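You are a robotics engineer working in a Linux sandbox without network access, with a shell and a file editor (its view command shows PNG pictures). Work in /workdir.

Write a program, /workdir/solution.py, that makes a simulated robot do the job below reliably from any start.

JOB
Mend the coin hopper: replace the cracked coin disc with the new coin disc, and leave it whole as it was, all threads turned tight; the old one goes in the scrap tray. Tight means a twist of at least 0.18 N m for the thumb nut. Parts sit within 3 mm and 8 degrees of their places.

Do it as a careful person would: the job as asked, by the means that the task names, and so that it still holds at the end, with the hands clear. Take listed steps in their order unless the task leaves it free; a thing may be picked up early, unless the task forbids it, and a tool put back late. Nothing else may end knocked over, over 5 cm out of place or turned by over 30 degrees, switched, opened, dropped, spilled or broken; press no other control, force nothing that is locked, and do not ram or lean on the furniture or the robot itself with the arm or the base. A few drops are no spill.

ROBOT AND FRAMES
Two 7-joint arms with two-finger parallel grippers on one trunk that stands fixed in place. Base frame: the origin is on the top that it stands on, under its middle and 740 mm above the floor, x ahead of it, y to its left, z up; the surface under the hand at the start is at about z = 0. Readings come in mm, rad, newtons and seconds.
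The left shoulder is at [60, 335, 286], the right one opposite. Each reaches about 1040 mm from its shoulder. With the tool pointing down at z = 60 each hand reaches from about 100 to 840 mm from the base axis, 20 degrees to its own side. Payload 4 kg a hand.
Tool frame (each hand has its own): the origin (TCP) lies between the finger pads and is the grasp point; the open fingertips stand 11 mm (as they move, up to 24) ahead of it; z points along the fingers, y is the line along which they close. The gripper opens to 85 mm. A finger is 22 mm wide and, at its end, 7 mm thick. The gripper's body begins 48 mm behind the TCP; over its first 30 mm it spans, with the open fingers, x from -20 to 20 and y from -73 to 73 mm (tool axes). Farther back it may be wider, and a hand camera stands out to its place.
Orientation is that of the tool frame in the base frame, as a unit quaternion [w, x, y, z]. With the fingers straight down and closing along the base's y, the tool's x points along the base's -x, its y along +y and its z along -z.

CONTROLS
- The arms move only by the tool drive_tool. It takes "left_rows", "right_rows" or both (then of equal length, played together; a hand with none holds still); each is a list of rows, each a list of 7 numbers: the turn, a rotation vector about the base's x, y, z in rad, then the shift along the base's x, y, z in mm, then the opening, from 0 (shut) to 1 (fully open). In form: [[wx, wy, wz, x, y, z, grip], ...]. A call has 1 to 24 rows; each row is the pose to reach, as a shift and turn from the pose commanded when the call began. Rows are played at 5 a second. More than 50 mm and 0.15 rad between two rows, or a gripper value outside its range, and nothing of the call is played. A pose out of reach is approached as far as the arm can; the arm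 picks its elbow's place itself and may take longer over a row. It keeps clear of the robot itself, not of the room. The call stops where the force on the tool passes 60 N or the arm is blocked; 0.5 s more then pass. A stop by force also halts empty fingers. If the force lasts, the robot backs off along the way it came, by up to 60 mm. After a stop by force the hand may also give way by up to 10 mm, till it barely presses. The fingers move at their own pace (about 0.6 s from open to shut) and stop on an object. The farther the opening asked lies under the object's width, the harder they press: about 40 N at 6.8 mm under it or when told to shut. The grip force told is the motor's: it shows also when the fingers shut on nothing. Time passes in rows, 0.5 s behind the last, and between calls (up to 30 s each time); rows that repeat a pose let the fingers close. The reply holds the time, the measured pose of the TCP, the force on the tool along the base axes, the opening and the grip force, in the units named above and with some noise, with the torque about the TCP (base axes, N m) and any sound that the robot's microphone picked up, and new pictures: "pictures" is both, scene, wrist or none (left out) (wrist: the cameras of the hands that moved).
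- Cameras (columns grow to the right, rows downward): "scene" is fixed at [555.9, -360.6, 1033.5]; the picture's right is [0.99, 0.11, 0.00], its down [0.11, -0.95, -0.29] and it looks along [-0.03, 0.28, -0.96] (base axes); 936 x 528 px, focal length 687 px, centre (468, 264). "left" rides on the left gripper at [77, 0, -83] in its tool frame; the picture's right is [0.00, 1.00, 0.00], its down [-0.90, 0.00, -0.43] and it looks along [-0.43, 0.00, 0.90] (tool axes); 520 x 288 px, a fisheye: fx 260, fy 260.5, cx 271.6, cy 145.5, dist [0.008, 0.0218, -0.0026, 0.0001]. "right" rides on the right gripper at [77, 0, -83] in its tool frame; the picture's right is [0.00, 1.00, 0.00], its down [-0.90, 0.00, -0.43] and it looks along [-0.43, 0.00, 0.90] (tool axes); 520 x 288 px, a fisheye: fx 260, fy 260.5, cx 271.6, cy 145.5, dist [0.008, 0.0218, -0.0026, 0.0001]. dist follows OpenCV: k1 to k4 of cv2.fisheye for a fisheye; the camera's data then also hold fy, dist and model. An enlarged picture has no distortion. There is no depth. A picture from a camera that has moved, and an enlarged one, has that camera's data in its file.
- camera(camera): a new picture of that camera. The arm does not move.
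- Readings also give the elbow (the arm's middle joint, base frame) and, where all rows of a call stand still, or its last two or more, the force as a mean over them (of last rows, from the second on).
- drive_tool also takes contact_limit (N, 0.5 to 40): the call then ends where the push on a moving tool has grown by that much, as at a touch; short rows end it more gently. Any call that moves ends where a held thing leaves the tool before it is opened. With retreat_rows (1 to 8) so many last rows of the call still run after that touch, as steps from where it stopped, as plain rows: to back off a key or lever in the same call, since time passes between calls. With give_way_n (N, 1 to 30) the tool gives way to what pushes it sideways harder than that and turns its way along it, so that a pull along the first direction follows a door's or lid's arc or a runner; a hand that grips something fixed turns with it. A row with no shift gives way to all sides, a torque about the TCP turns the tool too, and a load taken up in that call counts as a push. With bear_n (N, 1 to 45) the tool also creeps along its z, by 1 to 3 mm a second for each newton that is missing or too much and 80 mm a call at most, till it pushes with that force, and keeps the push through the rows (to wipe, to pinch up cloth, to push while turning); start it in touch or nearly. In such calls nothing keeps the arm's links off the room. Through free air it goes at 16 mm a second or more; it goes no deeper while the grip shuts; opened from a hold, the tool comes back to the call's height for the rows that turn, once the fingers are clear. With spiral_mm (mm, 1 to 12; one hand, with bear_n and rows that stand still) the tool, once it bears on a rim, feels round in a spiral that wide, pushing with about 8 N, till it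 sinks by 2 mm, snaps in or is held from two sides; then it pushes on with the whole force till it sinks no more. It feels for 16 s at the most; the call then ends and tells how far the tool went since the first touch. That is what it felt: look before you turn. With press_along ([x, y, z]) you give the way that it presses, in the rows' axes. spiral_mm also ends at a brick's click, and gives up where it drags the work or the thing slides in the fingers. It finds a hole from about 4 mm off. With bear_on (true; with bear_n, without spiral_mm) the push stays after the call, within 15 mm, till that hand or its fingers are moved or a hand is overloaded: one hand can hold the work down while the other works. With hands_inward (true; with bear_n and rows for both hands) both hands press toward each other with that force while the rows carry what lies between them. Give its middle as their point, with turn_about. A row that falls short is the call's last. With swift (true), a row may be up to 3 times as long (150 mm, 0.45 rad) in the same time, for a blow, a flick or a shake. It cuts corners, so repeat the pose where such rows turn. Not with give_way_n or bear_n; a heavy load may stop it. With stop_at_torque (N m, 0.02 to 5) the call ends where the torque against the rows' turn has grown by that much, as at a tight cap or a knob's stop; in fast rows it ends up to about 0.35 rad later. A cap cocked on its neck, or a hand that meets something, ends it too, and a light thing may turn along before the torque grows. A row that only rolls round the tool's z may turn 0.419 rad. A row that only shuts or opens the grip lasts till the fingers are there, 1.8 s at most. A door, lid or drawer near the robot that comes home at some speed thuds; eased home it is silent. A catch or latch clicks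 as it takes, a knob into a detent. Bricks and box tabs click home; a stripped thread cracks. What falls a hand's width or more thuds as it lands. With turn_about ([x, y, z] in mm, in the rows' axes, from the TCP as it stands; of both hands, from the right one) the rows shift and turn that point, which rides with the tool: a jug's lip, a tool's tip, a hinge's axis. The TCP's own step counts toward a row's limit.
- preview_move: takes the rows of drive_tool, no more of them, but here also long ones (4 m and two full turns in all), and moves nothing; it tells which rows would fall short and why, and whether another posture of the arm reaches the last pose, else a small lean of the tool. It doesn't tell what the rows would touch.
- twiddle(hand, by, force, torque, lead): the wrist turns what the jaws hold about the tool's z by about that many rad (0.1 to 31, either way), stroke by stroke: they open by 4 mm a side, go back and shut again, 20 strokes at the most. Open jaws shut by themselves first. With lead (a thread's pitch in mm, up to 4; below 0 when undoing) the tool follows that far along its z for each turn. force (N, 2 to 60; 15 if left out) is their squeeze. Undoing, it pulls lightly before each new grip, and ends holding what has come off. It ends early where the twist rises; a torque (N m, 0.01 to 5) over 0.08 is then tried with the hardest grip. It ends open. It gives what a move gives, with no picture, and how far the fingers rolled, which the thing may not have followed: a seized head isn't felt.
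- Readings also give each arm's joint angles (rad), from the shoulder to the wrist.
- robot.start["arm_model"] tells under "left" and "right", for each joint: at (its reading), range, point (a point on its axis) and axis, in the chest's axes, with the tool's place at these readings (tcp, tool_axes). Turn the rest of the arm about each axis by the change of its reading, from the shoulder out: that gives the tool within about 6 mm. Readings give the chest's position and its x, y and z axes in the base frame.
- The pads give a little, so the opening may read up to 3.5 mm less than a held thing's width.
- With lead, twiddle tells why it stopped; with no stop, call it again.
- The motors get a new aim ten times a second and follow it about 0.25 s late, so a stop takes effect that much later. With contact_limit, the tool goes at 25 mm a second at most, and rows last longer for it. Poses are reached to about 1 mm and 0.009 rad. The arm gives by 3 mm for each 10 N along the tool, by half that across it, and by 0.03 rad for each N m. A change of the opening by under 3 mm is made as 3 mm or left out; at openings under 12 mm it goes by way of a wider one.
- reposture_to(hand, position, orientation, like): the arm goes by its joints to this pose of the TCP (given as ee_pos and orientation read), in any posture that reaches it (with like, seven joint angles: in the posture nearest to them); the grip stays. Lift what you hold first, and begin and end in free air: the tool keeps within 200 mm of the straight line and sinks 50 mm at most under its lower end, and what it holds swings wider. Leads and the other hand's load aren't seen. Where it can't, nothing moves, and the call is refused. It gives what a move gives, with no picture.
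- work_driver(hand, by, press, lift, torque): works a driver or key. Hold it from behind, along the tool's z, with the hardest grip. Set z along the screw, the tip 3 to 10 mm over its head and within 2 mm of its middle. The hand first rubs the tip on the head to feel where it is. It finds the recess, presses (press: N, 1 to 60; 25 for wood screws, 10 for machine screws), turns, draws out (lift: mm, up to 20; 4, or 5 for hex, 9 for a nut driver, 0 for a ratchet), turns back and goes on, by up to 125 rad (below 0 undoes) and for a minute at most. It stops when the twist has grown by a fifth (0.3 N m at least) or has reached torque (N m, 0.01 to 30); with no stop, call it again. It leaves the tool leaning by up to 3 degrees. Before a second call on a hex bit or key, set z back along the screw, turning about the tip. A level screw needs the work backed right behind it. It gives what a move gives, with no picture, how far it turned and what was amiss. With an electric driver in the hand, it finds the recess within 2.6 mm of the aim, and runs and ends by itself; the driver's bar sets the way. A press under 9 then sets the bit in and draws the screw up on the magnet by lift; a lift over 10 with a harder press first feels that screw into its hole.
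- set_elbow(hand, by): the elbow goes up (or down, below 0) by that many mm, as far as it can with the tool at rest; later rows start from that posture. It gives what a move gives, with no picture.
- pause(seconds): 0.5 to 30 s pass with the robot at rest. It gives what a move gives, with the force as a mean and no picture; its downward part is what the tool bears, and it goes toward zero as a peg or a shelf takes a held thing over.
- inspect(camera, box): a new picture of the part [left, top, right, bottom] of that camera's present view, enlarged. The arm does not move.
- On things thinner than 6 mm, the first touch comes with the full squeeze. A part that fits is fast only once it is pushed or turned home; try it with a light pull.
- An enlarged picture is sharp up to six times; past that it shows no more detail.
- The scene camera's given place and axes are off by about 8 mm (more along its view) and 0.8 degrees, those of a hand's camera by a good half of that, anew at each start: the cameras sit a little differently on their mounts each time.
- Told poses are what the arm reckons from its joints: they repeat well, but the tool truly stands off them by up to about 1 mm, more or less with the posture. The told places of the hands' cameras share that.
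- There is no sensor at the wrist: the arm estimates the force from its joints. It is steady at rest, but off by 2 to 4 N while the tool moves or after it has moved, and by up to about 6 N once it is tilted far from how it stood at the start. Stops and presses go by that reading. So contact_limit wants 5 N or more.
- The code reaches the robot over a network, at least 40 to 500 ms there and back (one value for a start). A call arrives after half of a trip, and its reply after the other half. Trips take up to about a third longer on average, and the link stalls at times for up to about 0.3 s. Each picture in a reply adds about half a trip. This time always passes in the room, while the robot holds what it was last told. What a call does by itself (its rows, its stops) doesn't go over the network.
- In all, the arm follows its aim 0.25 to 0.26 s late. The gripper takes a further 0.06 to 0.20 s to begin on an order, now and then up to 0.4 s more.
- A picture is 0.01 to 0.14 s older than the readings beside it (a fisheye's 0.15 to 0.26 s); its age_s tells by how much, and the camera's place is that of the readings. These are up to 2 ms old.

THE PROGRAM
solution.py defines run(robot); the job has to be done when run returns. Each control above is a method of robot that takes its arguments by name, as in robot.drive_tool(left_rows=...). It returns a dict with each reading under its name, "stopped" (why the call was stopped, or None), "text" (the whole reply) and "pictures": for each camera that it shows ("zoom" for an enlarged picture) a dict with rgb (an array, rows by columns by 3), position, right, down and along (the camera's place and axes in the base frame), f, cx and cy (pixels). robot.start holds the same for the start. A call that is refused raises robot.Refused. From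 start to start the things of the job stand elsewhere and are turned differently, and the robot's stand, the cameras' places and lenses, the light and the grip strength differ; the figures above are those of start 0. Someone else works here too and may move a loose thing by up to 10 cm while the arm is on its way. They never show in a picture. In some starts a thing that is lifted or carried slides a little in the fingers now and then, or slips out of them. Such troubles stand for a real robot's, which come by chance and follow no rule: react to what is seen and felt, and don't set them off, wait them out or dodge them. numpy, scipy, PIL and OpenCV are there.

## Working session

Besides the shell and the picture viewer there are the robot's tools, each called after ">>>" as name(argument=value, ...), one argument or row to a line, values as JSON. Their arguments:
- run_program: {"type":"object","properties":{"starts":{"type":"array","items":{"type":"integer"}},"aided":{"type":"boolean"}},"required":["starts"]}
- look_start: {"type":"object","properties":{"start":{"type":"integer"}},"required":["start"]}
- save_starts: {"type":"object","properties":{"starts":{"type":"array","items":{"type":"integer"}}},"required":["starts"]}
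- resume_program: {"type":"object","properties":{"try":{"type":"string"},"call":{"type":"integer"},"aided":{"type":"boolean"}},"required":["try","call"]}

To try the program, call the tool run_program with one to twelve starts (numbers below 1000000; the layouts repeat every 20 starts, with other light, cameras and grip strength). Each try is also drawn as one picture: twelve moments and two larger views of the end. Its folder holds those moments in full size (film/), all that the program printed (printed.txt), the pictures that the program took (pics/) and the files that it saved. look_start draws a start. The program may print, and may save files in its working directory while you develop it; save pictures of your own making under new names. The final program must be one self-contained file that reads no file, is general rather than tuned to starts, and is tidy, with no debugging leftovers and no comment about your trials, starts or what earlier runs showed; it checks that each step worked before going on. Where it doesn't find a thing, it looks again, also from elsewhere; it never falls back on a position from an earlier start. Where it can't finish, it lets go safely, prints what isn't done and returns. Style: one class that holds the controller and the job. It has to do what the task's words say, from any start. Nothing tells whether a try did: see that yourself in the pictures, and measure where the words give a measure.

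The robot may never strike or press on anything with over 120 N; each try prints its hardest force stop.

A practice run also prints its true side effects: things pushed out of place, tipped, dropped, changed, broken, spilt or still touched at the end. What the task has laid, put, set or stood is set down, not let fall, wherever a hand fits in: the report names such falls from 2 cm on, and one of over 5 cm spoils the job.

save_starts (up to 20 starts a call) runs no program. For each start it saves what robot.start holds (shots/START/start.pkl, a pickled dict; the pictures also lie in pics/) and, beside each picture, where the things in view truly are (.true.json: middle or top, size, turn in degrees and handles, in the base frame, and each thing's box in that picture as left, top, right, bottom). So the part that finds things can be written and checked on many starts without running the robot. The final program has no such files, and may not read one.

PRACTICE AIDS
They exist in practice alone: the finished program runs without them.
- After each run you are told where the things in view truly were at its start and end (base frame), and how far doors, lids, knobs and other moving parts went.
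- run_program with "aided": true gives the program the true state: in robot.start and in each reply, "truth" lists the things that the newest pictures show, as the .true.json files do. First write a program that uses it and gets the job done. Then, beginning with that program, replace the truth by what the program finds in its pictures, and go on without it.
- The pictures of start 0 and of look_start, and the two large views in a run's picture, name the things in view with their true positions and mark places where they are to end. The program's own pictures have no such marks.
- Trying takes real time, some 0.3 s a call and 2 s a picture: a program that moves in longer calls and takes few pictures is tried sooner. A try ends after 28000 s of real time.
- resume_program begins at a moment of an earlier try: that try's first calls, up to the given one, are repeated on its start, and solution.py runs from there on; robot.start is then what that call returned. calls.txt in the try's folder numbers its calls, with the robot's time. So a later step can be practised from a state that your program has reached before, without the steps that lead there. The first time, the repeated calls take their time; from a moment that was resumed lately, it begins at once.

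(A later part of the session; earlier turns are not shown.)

```bash
cd /workdir && md5sum solution.py && wc -l solution.py src/* && ls runs/050_start313 && cat runs/050_start313/printed.txt && tail -40 runs/050_start313/calls.txt | cut -c1-220
```

```text
80cfc48081a5e73181b6b7451ac7f6ae  solution.py
  1886 solution.py
    46 src/00_head.py
   115 src/10_geometry.py
   255 src/20_shapes.py
   277 src/30_vision.py
   162 src/40_arm.py
  1031 src/50_job.py
  3772 total
calls.txt
film
film.png
pics
printed.txt
solution.py
Done: find the hopper.
Done: calibrate the hand camera.
Done: find the new disc and the tray.
Done: take off the first thumb nut.
Done: take off the second thumb nut.
Done: take off the bowl.
Done: take off the spindle cap.
Done: take off the stirrer.
Done: lay the cracked disc in the scrap tray.
Done: fit the new coin disc.
Done: fit the stirrer.
Done: fit the spindle cap.
Done: fit the bowl.
Done: fit the first thumb nut.
Trouble: the second thumb nut slipped out of the fingers.
Stopped: the second thumb nut is out of reach. Not done: fit the second thumb nut; clear the hands
470 867.2 s drive_tool
471 869.3 s drive_tool
472 871.6 s drive_tool
473 873.7 s drive_tool
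474 875.9 s drive_tool
475 877.5 s drive_tool
476 878.6 s drive_tool
477 880.1 s drive_tool
478 883.0 s drive_tool
479 886.0 s drive_tool
480 887.7 s drive_tool
481 888.8 s drive_tool
482 890.1 s drive_tool
483 890.3 s inspect
484 892.7 s drive_tool
485 894.6 s set_elbow
486 899.0 s drive_tool
487 900.5 s set_elbow
488 902.6 s drive_tool
489 903.9 s set_elbow
490 904.1 s inspect
491 905.8 s drive_tool
492 907.9 s drive_tool
493 909.1 s drive_tool
494 910.1 s drive_tool
495 912.6 s drive_tool
496 914.4 s drive_tool
497 915.7 s drive_tool
498 916.1 s camera
499 916.4 s camera
500 918.0 s drive_tool
501 918.2 s camera
502 918.6 s camera
503 920.2 s drive_tool
504 920.4 s camera
505 920.7 s camera
506 923.3 s drive_tool
507 923.6 s camera
508 923.9 s inspect
509 936.0 s drive_tool
```

View /workdir/runs/050_start313/film.png

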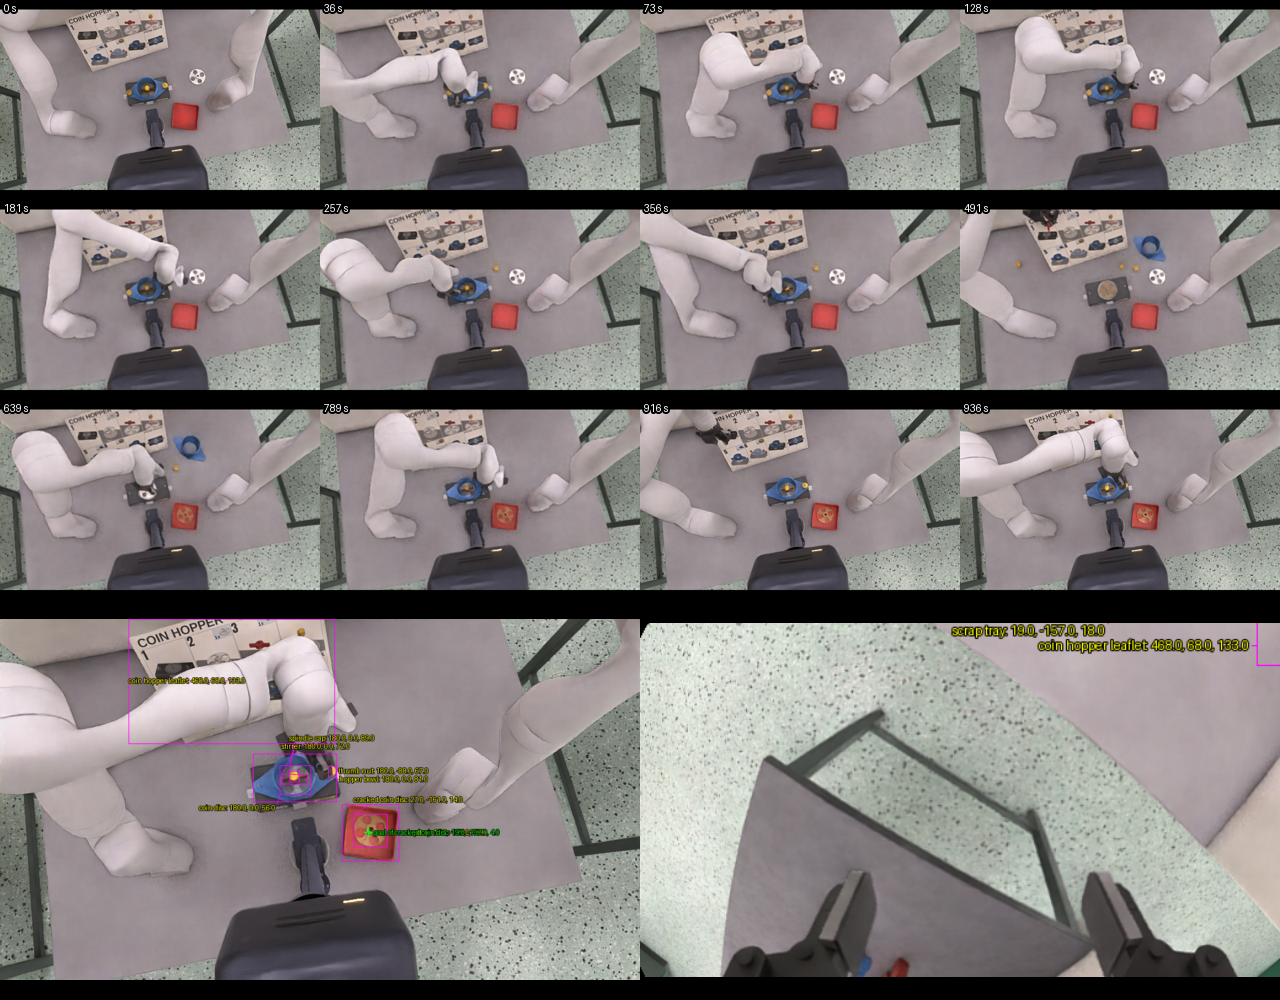

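```bash
cd /workdir && ls runs/050_start313/pics | grep png | tail -20 && cat src/00_head.py && sed -n 1,520p src/50_job.py
```

```text
377_zoom.png
386_zoom.png
389_zoom.png
397_zoom.png
414_zoom.png
419_zoom.png
433_zoom.png
440_zoom.png
443_zoom.png
452_zoom.png
536_zoom.png
543_zoom.png
551_left.png
552_scene.png
554_left.png
555_scene.png
557_left.png
558_scene.png
560_left.png
561_zoom.png
"""Mend the coin hopper: replace its cracked coin disc and put it together again.

Things are found by fitting models of their edges to pictures. One arm does all work on the
hopper, after calibrating its hand camera there; the other is parked, and helps only with a disc
or tray that the first can't reach. Lengths are in mm, angles in rad and poses are 4x4 matrices.

A step that goes amiss raises InterruptedError and is tried again once the hand is free and every
part is accounted for. RuntimeError ends the job.
"""
import math
from types import SimpleNamespace as Record

import cv2
import numpy as np
from numpy.linalg import inv, norm
from scipy.optimize import least_squares
from scipy.spatial.transform import Rotation

TURN = 2 * math.pi
UP = np.array([0.0, 0.0, 1.0])
ORIGIN = np.eye(4)

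# The hopper's x runs through both studs, its y towards the leaflet and the wall behind it.
BODY, STUD = np.array([108, 58, 46]), 88
SEAT = {"disc": 46, "stirrer": 65, "cap": 80, "bowl": 54, "nut": 58}
PIN_TOP, STUD_TOP, TRAY_FLOOR = 92, 70, 4
PITCH, THREAD_TURNS, TIGHT = 1.0, 6, 0.18
BENCH = np.array([[-630, -380], [630, 450]])
PAGE_LEAN = math.radians(60)

# The arms.
SHOULDER = {"left": (60, 335, 286), "right": (60, -335, 286)}
UPPER_ARM, FOREARM, HAND = 421, 314, 310
FINGERTIP, FULL_OPENING = 24, 85
DOWN = np.diag([1.0, -1.0, -1.0, 1.0])
HOVER, PARKED = 45, 400
RESCUE = TURN / 2
TILTS = (0, *np.radians(np.outer([12, 22, 31, 40, 45, 90, 135, 160], [1, -1])).flat, RESCUE)

# How far a fit may shift and turn a thing: on the table, about level, seen roughly, or fallen.
LYING = (4, 4, 0.001, 1e-5, 1e-5, 0.1)
LOOSE = (4, 4, 4, 0.02, 0.02, 0.1)
ROUGH = (4, 4, 15, 0.02, 0.02, 0.1)
TUMBLED = (8, 8, 8, 0.15, 0.15, 0.1)
# The share of its edges that a picture has to bear out for a find to be beyond doubt.
SURE = 0.8


class HopperRepair:
    """Holds the controller, what is known of the bench, and the steps of the job."""

    def __init__(self, robot):
        self.robot = robot
        self.things = make_things()
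        self.cameras = {name: Record(lens=make_view(picture), correction=ORIGIN)
                        for name, picture in robot.start["pictures"].items()}
        self.arms = {name: make_arm(name) for name in SHOULDER}
        self.trunk = mast_solids() + [arm.column for arm in self.arms.values()]
        self.read(robot.start)
        for arm in self.arms.values():
            arm.mount, arm.aim = inv(arm.pose) @ self.cameras[arm.name].lens.told, arm.pose
        self.main = None
        self.snapped = False
        self.shunned = []

    # ------------------------------------------------------------ the job

    def run(self):
        things = self.things
        nuts = (things.first_nut, things.second_nut)
        steps = [("find the hopper", self.survey), ("calibrate the hand camera", self.prepare),
                 ("find the new disc and the tray", self.find_spares)]
        steps += [(f"take off the {part.name}", self.take_off, part)
                  for part in (*nuts, things.bowl, things.cap, things.stirrer)]
        steps += [("lay the cracked disc in the scrap tray", self.scrap_old_disc)]
        steps += [(f"fit the {part.name}", self.put_on, part)
                  for part in (things.new, things.stirrer, things.cap, things.bowl, *nuts)]
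        steps += [("clear the hands", self.withdraw)]
        for index, (title, step, *arguments) in enumerate(steps):
            try:
                self.attempt(title, step, arguments)
            except RuntimeError as trouble:
                self.let_go()
                print(f"Stopped: {trouble}. Not done:", "; ".join(s[0] for s in steps[index:]))
                return
        print("The hopper is mended.")

    def attempt(self, title, step, arguments):
        for number in range(7):
            try:
                if number:
                    self.recover()
                step(*arguments)
                print(f"Done: {title}.")
                return
            except (InterruptedError, self.robot.Refused) as trouble:
                print(f"Trouble: {trouble}.")
        raise RuntimeError(f"too many tries to {title}")

    def survey(self):
        """Find the hopper and the leaflet, which also tells on which side the wall is."""
        hopper, leaflet = self.things.hopper, self.things.leaflet
        for roll in (None, 2.4, 0.8, -0.8, -2.4):
            for arm in self.arms.values() if roll else ():
                self.draw_in(arm, roll)
            views = {camera: self.picture(camera) for camera in ("scene", *self.arms)}
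            for camera, view in views.items():
                if hopper.pose is None:
                    self.spot(hopper, camera, view, grid(600, 3) + (400, 0, 0))
            if hopper.pose is not None and self.spot_leaflet(views):
                if carry(inv(hopper.pose), leaflet.pose[:3, 3])[1] < 0:
                    hopper.pose = hopper.pose @ frame(yaw=TURN / 2)
                self.note_seats()
                return
        raise RuntimeError("the hopper or its leaflet can't be found")

    def note_seats(self):
        things = self.things
        offsets = {things.first_nut.name: STUD, things.second_nut.name: -STUD}
        for part in self.parts():
            part.seat = things.hopper.pose @ frame((offsets.get(part.name, 0), 0, SEAT[part.kind]))
            if part is not things.new:
                part.pose, part.seated = part.seat, True

    def prepare(self):
        """Choose the arm for the hopper, and set the cameras right by what it measures there."""
        things = self.things
        if self.main is None:
            view = self.picture("scene")
            for thing in (things.new, things.tray):
                self.spot(thing, "scene", view, self.bench_places(thing))
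            self.main = min(self.arms.values(), key=self.unfitness)
        before = things.hopper.pose
        self.park(self.other(self.main))
        self.calibrate(self.main, things.hopper)
        self.note_seats()
        if things.hopper.seen_by == "scene":
            slip, scene = things.hopper.pose @ inv(before), self.cameras["scene"]
            scene.correction = inv(scene.lens.told) @ slip @ scene.lens.told @ scene.correction
            for thing in (things.leaflet, things.new, things.tray):
                if thing.seen_by == "scene":
                    thing.pose = slip @ thing.pose

    def unfitness(self, arm):
        """How badly an arm is placed for the nuts, for the spares and for laying parts aside."""
        things = self.things
        cost = sum(self.stroke_plan(arm, nut)[1] for nut in (things.first_nut, things.second_nut))
        for thing, penalty in ((things.new, 14), (things.tray, 7)):
            if thing.pose is not None:
                poses = upright_poses(arm, [thing.pose[:3, 3] + 80 * UP], np.arange(-2.4, 2.5, 0.8))
                cost += min(penalty, self.costs(arm, poses).min())
        places, solids = self.on_bench(grid(300, 30), 50), self.solids()
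        handy = (distance(solids, places + 10 * UP) > 65) \
            & (distance(solids, places + 220 * UP) > 110) \
            & (np.abs(norm((places - arm.shoulder)[:, :2], axis=1) - 490) < 190)
        return cost + 60 / (5 + handy.sum())

    def find_spares(self):
        for thing in (self.things.new, self.things.tray):
            if thing.pose is None:
                self.find(thing, self.main)

    def take_off(self, part):
        """Lay a part aside, and also any that has fallen onto something."""
        arm = self.main
        if part.seated:
            self.set_aside(self.unseat(part), arm)
        for stray in self.parts():
            if not stray.seated and not lies_flat(stray.pose) and self.take(stray, [arm], TILTS):
                self.set_aside(arm, arm)

    def unseat(self, part):
        """Get a part off the hopper; gives the arm that then holds it."""
        if part.kind == "nut":
            self.unscrew(part)
        elif not self.take(part, [self.main]) and not self.take(part, [self.main], TILTS):
            raise RuntimeError(f"the {part.name} is out of reach")
        return self.main

    def scrap_old_disc(self):
        """Bring the cracked disc to the tray; if need be, it is first handed on or stood up."""
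        old = self.things.old
        for _ in range(5):
            arms = [self.main] if old.seated else self.arms.values()
            arm = self.take(old, arms, TILTS, self.tray_places())
            if arm is not None:
                self.lay_in_tray(arm)
            elif old.seated:
                self.set_aside(self.unseat(old), self.other(self.main))
            elif not self.lies_in_tray(old) and not self.bring_near(old):
                break
            if self.lies_in_tray(old):
                return
        raise RuntimeError("the cracked disc or the scrap tray is out of reach")

    def lay_in_tray(self, arm):
        """Set the held part down in the tray, looking before and after whether that has moved."""
        tray = self.things.tray
        for _ in range(3):
            self.bring_over(arm, self.tray_places(), 45)
            if self.measure(tray, arm.name, 30):
                break
            self.find(tray, arm)
        else:
            raise InterruptedError("the scrap tray isn't where it was seen")
        self.set_down(arm, self.bring_over(arm, self.tray_places(), 45))
        if not self.measure(tray, arm.name, 8):
            self.find(tray, arm)

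    def tray_places(self):
        return [self.things.tray.pose @ frame(shift + TRAY_FLOOR * UP, yaw)
                for shift in grid(8, 8) for yaw in np.arange(18) * TURN / 18]

    def over_tray(self, pose):
        return np.abs(carry(inv(self.things.tray.pose), pose[:3, 3])[:2]).max() < 50

    def lies_in_tray(self, part):
        return lies_flat(part.pose) and self.over_tray(part.pose)

    def put_on(self, part):
        yaws = np.arange(4 if part.kind == "disc" else 1) * TURN / 4
        seats = [part.seat @ frame(yaw=yaw) for yaw in yaws]
        if not part.fitted:
            self.fetch(part, [] if part.kind == "nut" else seats)
            if part.kind == "nut":
                self.start_nut(part)
            else:
                self.slide_on(part, seats)
            part.seated = part.fitted = True
        if part.kind == "nut":
            self.tighten(part)
        self.check_seated(part)

    def fetch(self, part, seats):
        """Get a part upright into the main hand."""
        for _ in range(6):
            if self.take(part, [self.main], (0,), seats):
                return
            if not self.bring_near(part):
                break
        raise RuntimeError(f"the {part.name} is out of reach")

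    def bring_near(self, part):
        """Lay a part handier, or else a neighbour that bars it; tells whether any arm could."""
        near = [each for each in self.parts() if each is part or not each.seated
                and not self.lies_in_tray(each) and distance(bulk_of(each), part.pose[:3, 3]) < 60]
        for each in sorted(near, key=lambda each: gap(each.pose, part.pose)):
            arm = self.take(each, self.arms.values(), TILTS)
            if arm is not None:
                self.set_aside(arm, self.main)
                return True
        return False

    def withdraw(self):
        self.travel(self.main, self.vantage(self.main, self.things.hopper.pose[:3, 3], 260))

    # ------------------------------------------------------------ fitting parts

    def slide_on(self, part, seats):
        """Lower a held part over the spindle or the studs; if it hangs up, try a little aside."""
        arm = self.main
        seat = self.bring_over(arm, seats, self.entry_height(part) + 12)
        self.snapped = False
        for x, y, turn in 1.2 * np.vstack([np.zeros((2, 3)), np.eye(3), -np.eye(3)]):
            self.check_hold(arm, 0.2)
            if self.enter(arm, seat @ frame((x, y, 0), turn / part.shape.radius)):
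                break
        else:
            raise InterruptedError(f"the {part.name} doesn't go down onto its seat")
        self.release(arm)
        part.seated = True
        if part.kind == "cap" and not self.snapped:
            self.snap_home(arm, part)

    def entry_height(self, part):
        """How far over its seat a part is free of what it sits on."""
        top = {"nut": STUD_TOP, "bowl": SEAT["cap"] + 19}.get(part.kind, PIN_TOP)
        return top - SEAT[part.kind]

    def enter(self, arm, seat):
        """Lower the held part onto its seat by feel, or else draw it back; tells whether it sits.

        The bowl isn't pressed to find its way in: held by its wall, it would tip.
        """
        part, goal = arm.held, seat @ inv(arm.hold)
        top = STUD_TOP if part.kind in ("bowl", "nut") else PIN_TOP
        ready = raised(goal, top + 3 - seat[2, 3])

        def sits():
            return (arm.pose @ arm.hold - seat)[2, 3] < (3.5 if part.kind == "cap" else 2)

        self.settle(arm, ready, 0.35)
        self.lower(arm, raised(goal, -3), 7)
        for force in (10, 16):
            if not sits() and part.kind != "bowl":
                self.play(arm, [arm.aim] * 2, bear_n=force, spiral_mm=4, press_along=[0, 0, -1])
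        if not sits():
            self.slide(arm, raised(ready, 10), 6, rest=1)
        return sits()

    def snap_home(self, arm, cap):
        """Press the cap home with shut fingertips, as that can take more than a grip holds."""
        touch = arm.aim.copy()
        touch[:3, 3] = cap.seat[:3, 3] + (cap.shape.height + FINGERTIP) * UP
        self.set_jaws(arm, 0)
        self.slide(arm, raised(touch, 10), rest=1)
        self.lower(arm, raised(touch, -4), 7)
        for force in (20, 32, 45):
            if not self.snapped:
                self.play(arm, [arm.aim] * 5, bear_n=force)
        self.slide(arm, raised(touch, HOVER - 16), 15)
        self.set_jaws(arm, cap.opening)
        if not self.snapped:
            raise InterruptedError("the cap doesn't snap home")

    def check_seated(self, part):
        arm = self.main
        if gap(arm.pose, part.seat) > 170:
            self.travel(arm, self.vantage(arm, part.seat[:3, 3], 110))
        part.pose = part.seat
        if not self.measure(part, arm.name, 3, LOOSE):
            part.lost, part.seated, part.fitted = True, False, False
            raise InterruptedError(f"the {part.name} isn't seen on its seat")
        miss = (part.pose - part.seat)[:3, 3]
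        if norm(miss[:2]) > 2.2 or miss[2] > 2 or lean_of(part.pose) > 0.07:
            part.fitted = part.kind == "nut"
            raise InterruptedError(f"the {part.name} doesn't sit right")

    # ------------------------------------------------------------ the thumb nuts

    def stroke_plan(self, arm, nut):
        """How far the hand may roll either way on a nut, and the cost; rolling swings the elbow."""
        plans = []
        for half in (1.6, 1.0, 0.6):
            poses = upright_poses(arm, [nut.seat[:3, 3] + 36 * UP], np.linspace(-half, half, 13))
            swing = 0.25 + 0.55 * half
            cost = self.costs(arm, poses, nut.opening, (-swing, swing), skip=self.assembly()).max()
            plans.append((half, cost + 3 / half))
        return min(plans, key=lambda plan: plan[1])

    def grip_on_stud(self, nut, roll):
        """The hand turns a nut at one height all along its thread, just clear of the bowl."""
        height = SEAT["nut"] + THREAD_TURNS * PITCH + nut.tips + FINGERTIP
        return upright_poses(self.main, [(*nut.pose[:2, 3], height)], [roll])[0]

    def stroke(self, arm, nut, angle, opening, sink=None):
        """Set the jaws, then roll them about the nut's axis, along the thread's lead."""
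        arm.opening = opening
        axis = frame(nut.seat[:3, 3])
        rise = PITCH * angle / TURN if sink is None else -sink
        off_axis = norm((arm.aim - axis)[:2, 3])
        count = math.ceil(abs(angle) / np.clip(1.2 / (off_axis + 0.1), 0.148, 0.4))
        return self.play(arm, [axis @ frame(rise * share * UP, angle * share) @ inv(axis) @ arm.aim
                               for share in (0, *np.arange(1, count + 1) / count, 1)])

    def swing_back(self, arm, nut, roll):
        """Let go of a nut on its stud and roll the open hand round it."""
        arm.opening = nut.opening
        now = self.coordinates(arm)[3]
        rolls = np.linspace(now, roll, math.ceil(abs(roll - now) / 0.4) + 1)
        self.play(arm, [arm.aim] + [self.grip_on_stud(nut, each) for each in (*rolls, roll)])
        self.trim(arm)

    def holds_fast(self, arm):
        """Pull lightly at what the hand grips."""
        start, aim = arm.pose, arm.aim
        self.slide(arm, raised(aim, 6), 2.5, contact_limit=9)
        fast = (arm.pose - start)[2, 3] < 2.5
        if fast:
            self.slide(arm, aim)
        return fast

    def reach_for_nut(self, nut):
        """Bring the open fingers round a nut on its stud, with the hand midway in its roll."""
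        arm = self.main
        self.travel(arm, raised(self.grip_on_stud(nut, 0), HOVER), nut.opening)
        if not self.measure(nut, arm.name, 4, LOOSE):
            raise InterruptedError(f"the {nut.name} isn't seen on its stud")
        nut.seat = frame((*nut.pose[:2, 3], SEAT["nut"]))
        nut.pose = raised(nut.seat, max(0, nut.pose[2, 3] - SEAT["nut"] - 0.6))
        self.descend(arm, self.grip_on_stud(nut, 0))

    def unscrew(self, nut):
        arm = self.main
        half = self.stroke_plan(arm, nut)[0]
        self.reach_for_nut(nut)
        while True:
            self.swing_back(arm, nut, -half)
            self.stroke(arm, nut, 2 * half, 0)
            self.check_grip(arm, nut)
            nut.pose = raised(nut.pose, PITCH * 2 * half / TURN)
            turns = (nut.pose - nut.seat)[2, 3] / PITCH
            if turns > THREAD_TURNS - 0.3 and not self.holds_fast(arm):
                break
            if turns > THREAD_TURNS + 2:
                raise InterruptedError(f"the {nut.name} doesn't come off")
        arm.held, arm.hold, nut.seated = nut, inv(grip_on(nut, 0, 0)), False
        self.slide(arm, raised(arm.aim, 14))

    def start_nut(self, nut):
        """Set a held nut on its stud and turn it till the thread has taken."""
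        arm = self.main
        half = self.stroke_plan(arm, nut)[0]
        rest = nut.seat[:3, 3] + THREAD_TURNS * PITCH * UP
        tool = upright_poses(arm, [rest], [0])[0]
        self.bring_over(arm, [frame(rest, yaw_of(tool @ arm.hold))], 24)
        self.stroke(arm, nut, half, 0, 0)
        self.check_hold(arm, 0.05)
        if not self.enter(arm, frame(rest, yaw_of(arm.pose @ arm.hold))):
            raise InterruptedError(f"the {nut.name} doesn't go onto its stud")
        for _ in range(3):
            self.stroke(arm, nut, -2 * half, 0, 1 + PITCH * 2 * half / TURN)
            if self.holds_fast(arm):
                nut.pose, arm.held = frame(rest - UP * PITCH * 2 * half / TURN), None
                return self.set_jaws(arm, nut.opening)
            self.lower(arm, raised(arm.aim, -9), 7)
            self.stroke(arm, nut, 2 * half, 0, 0)
        raise InterruptedError(f"the thread of the {nut.name} doesn't take")

    def tighten(self, nut):
        """Run a nut down with a light grip, then turn it with the hardest till that slips."""
        arm = self.main
        half = self.stroke_plan(arm, nut)[0]
        if gap(arm.pose, self.grip_on_stud(nut, 0)) > 6:
            self.reach_for_nut(nut)
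        tight_rounds = 0
        for _ in range(math.ceil((THREAD_TURNS + 3) * TURN / (2 * half))):
            left = (nut.pose - nut.seat)[2, 3]
            self.swing_back(arm, nut, half)
            if left > 0.1 * PITCH:
                self.stroke(arm, nut, -2 * half, nut.width - 5)
                self.check_grip(arm, nut)
                nut.pose = raised(nut.seat, max(0, left - PITCH * 2 * half / TURN))
                continue
            self.stroke(arm, nut, -2 * half, 0, 0)
            self.check_grip(arm, nut)
            tight_rounds += self.bears_twist(arm, nut)
            if tight_rounds == 2:
                return self.slide(arm, raised(arm.aim, HOVER), rest=1)
        raise InterruptedError(f"the {nut.name} doesn't get tight")

    def bears_twist(self, arm, nut):
        """Whether a nut resists with more than the twist asked for.

        The twist is the torque that goes as the jaws open. It swings as the fingers ride over the
        nut's ribs, so it is tried at several places.
        """
        self.swing_back(arm, nut, 0.5)
        for _ in range(9):
            self.stroke(arm, nut, -0.11, 0, 0)
            gripping = arm.torque[2]
            self.set_jaws(arm, nut.opening)
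            if gripping - arm.torque[2] > 1.2 * TIGHT:
                return True
        return False

    # ------------------------------------------------------------ picking and placing

    def take(self, part, arms, tilts=(0,), places=()):
        """Pick a part up so that it can be put at one of the places; gives the arm, if any can."""
        for _ in range(6):
            arm, grip = self.choose_grip(part, arms, tilts, places)
            if arm is None:
                return None
            expected = part.pose
            part.tried.append(part.pose @ grip)
            if not arm.calibrated:
                self.calibrate(arm, part)
            self.travel(arm, raised(part.pose @ grip, HOVER), part.opening)
            if not self.measure(part, arm.name, 3 if part.seated else 14):
                if part.seated:
                    raise InterruptedError(f"the {part.name} isn't seen on the hopper")
                self.find(part, arm, lost=True)
            elif gap(expected, part.pose) < 10 and norm(turn_between(expected, part.pose)) < 0.2:
                break
        else:
            raise InterruptedError(f"the {part.name} isn't where it was seen")
        self.descend(arm, part.pose @ grip)
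        self.set_jaws(arm, 0)
        self.check_grip(arm, part)
        arm.held, arm.hold, part.tried = part, inv(arm.pose) @ part.pose, []
        if part.seated:
            self.lift_off(arm, part)
        else:
            self.slide(arm, raised(arm.aim, 25 if part.pose[2, 3] < 2 else HOVER), 20)
        return arm

    def lift_off(self, arm, part):
        """Draw a part straight up from the hopper, noting exactly where it sat."""
        things = self.things
        if part is things.cap and gap(part.pose, part.seat) < 1.5:
            for mate in (things.new, things.old, things.stirrer, things.cap):
                mate.seat = frame((*part.pose[:2, 3], SEAT[mate.kind]), yaw_of(mate.seat))
        start = arm.aim
        self.slide(arm, raised(start, 18), 4)
        part.seated = False
        self.slide(arm, raised(start, self.entry_height(part) + 14), 14)
        self.check_hold(arm, 0.6)

    def choose_grip(self, part, arms, tilts, places):
        """The handiest arm and grip; those that are like one tried in vain count as less handy."""
        best = (np.inf, None, None, part.jaws)
        skip = self.assembly() if part.seated else [part]
        lift = max(HOVER, self.entry_height(part) + 14 if part.seated else 0)
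        for arm in arms:
            for tilt in tilts:
                grips = grips_from_above(part, part.pose, tilt, askew=len(tilts) > 1)
                if not len(grips):
                    continue
                jaws = part.opening, part.width = jaws_for(part, tilt)
                costs = self.dip_costs(arm, part.pose @ grips, part.opening, skip, lift) \
                    + 30 * max(abs(tilt), tilt ** 2) + 12 * (arm is not self.main) \
                    + 15 * sum(alike(part.pose @ grips, pose, 8) for pose in part.tried)
                if costs.min() >= best[0]:
                    continue
                if len(places) > 4:
                    costs += self.place_costs(arm, part, inv(grips[0]), places).min()
                elif places:
                    costs += [self.place_costs(arm, part, inv(grip), places).min()
                              for grip in grips]
                number = self.cheapest(arm, raised(part.pose @ grips, HOVER),
                                       np.where(costs < best[0], costs, np.inf), part.opening)
                if number is not None:
                    best = (costs[number], arm, grips[number], jaws)
        part.opening, part.width = best[3]
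        return best[1:3]

    def place_costs(self, arm, part, hold, places):
        on_hopper = places[0][2, 3] > 30
        skip = [part, *self.assembly()] if on_hopper else [part]
        lift = max(HOVER, self.entry_height(part) + 12 if on_hopper else 0)
        return self.dip_costs(arm, np.array(places) @ inv(hold), part.opening, skip, lift)

    def dip_costs(self, arm, poses, opening, skip, lift):
        """The cost of coming to each of some poses, straight down or along the fingers."""
        return np.max([self.costs(arm, each, opening, skip=skip)
                       for each in (poses, backed(poses, 32), raised(poses, lift))], axis=0)

    def bring_over(self, arm, places, height, extra=0):
        """Carry the held part to some height over the handiest of some places, and tell which."""
        poses = np.array(places) @ inv(arm.hold)
        costs = self.place_costs(arm, arm.held, arm.hold, places) + extra \
            + 0.5 * np.abs(coordinates_of(arm, poses)[:, 3] - self.coordinates(arm)[3])
        number = self.cheapest(arm, raised(poses, height), costs, arm.opening)
        if number is None:
            raise InterruptedError(f"the {arm.held.name} can't be put down as it is held")
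        self.travel(arm, raised(poses[number], height))
        return places[number]

    def set_aside(self, arm, taker):
        """Set the held part down on a free place of the bench, in easy reach of the next taker.

        A place where the part doesn't come to rest is shunned at the next try.
        """
        part = arm.held
        solids = [*self.solids([part]), *self.shunned,
                  block(self.things.tray.pose, (-63, -63, 0), (63, 63, 35))]
        points = self.on_bench(grid(500, 24), part.shape.radius + 50)
        cramped = crowding(distance(solids, points + 10 * UP) - min(part.shape.radius, 52))
        points, cramped = points[cramped < np.inf], cramped[cramped < np.inf]
        way, inward = points - part.seat[:3, 3], (self.things.hopper.pose - part.seat)[:3, 3]
        away = norm(way, axis=1) / 60 + 5 * (unit(way)[:, :2] @ inward[:2] > 55) \
            + (np.maximum(0, 200 - distance(solids, points + 200 * UP)) / 60) ** 2
        for worker in (arm,) if taker is arm else (arm, taker):
            radius = norm((points - worker.shoulder)[:, :2], axis=1)
            poses = upright_poses(worker, points + (part.tips + FINGERTIP) * UP, (-1.2, 0, 1.2))
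```

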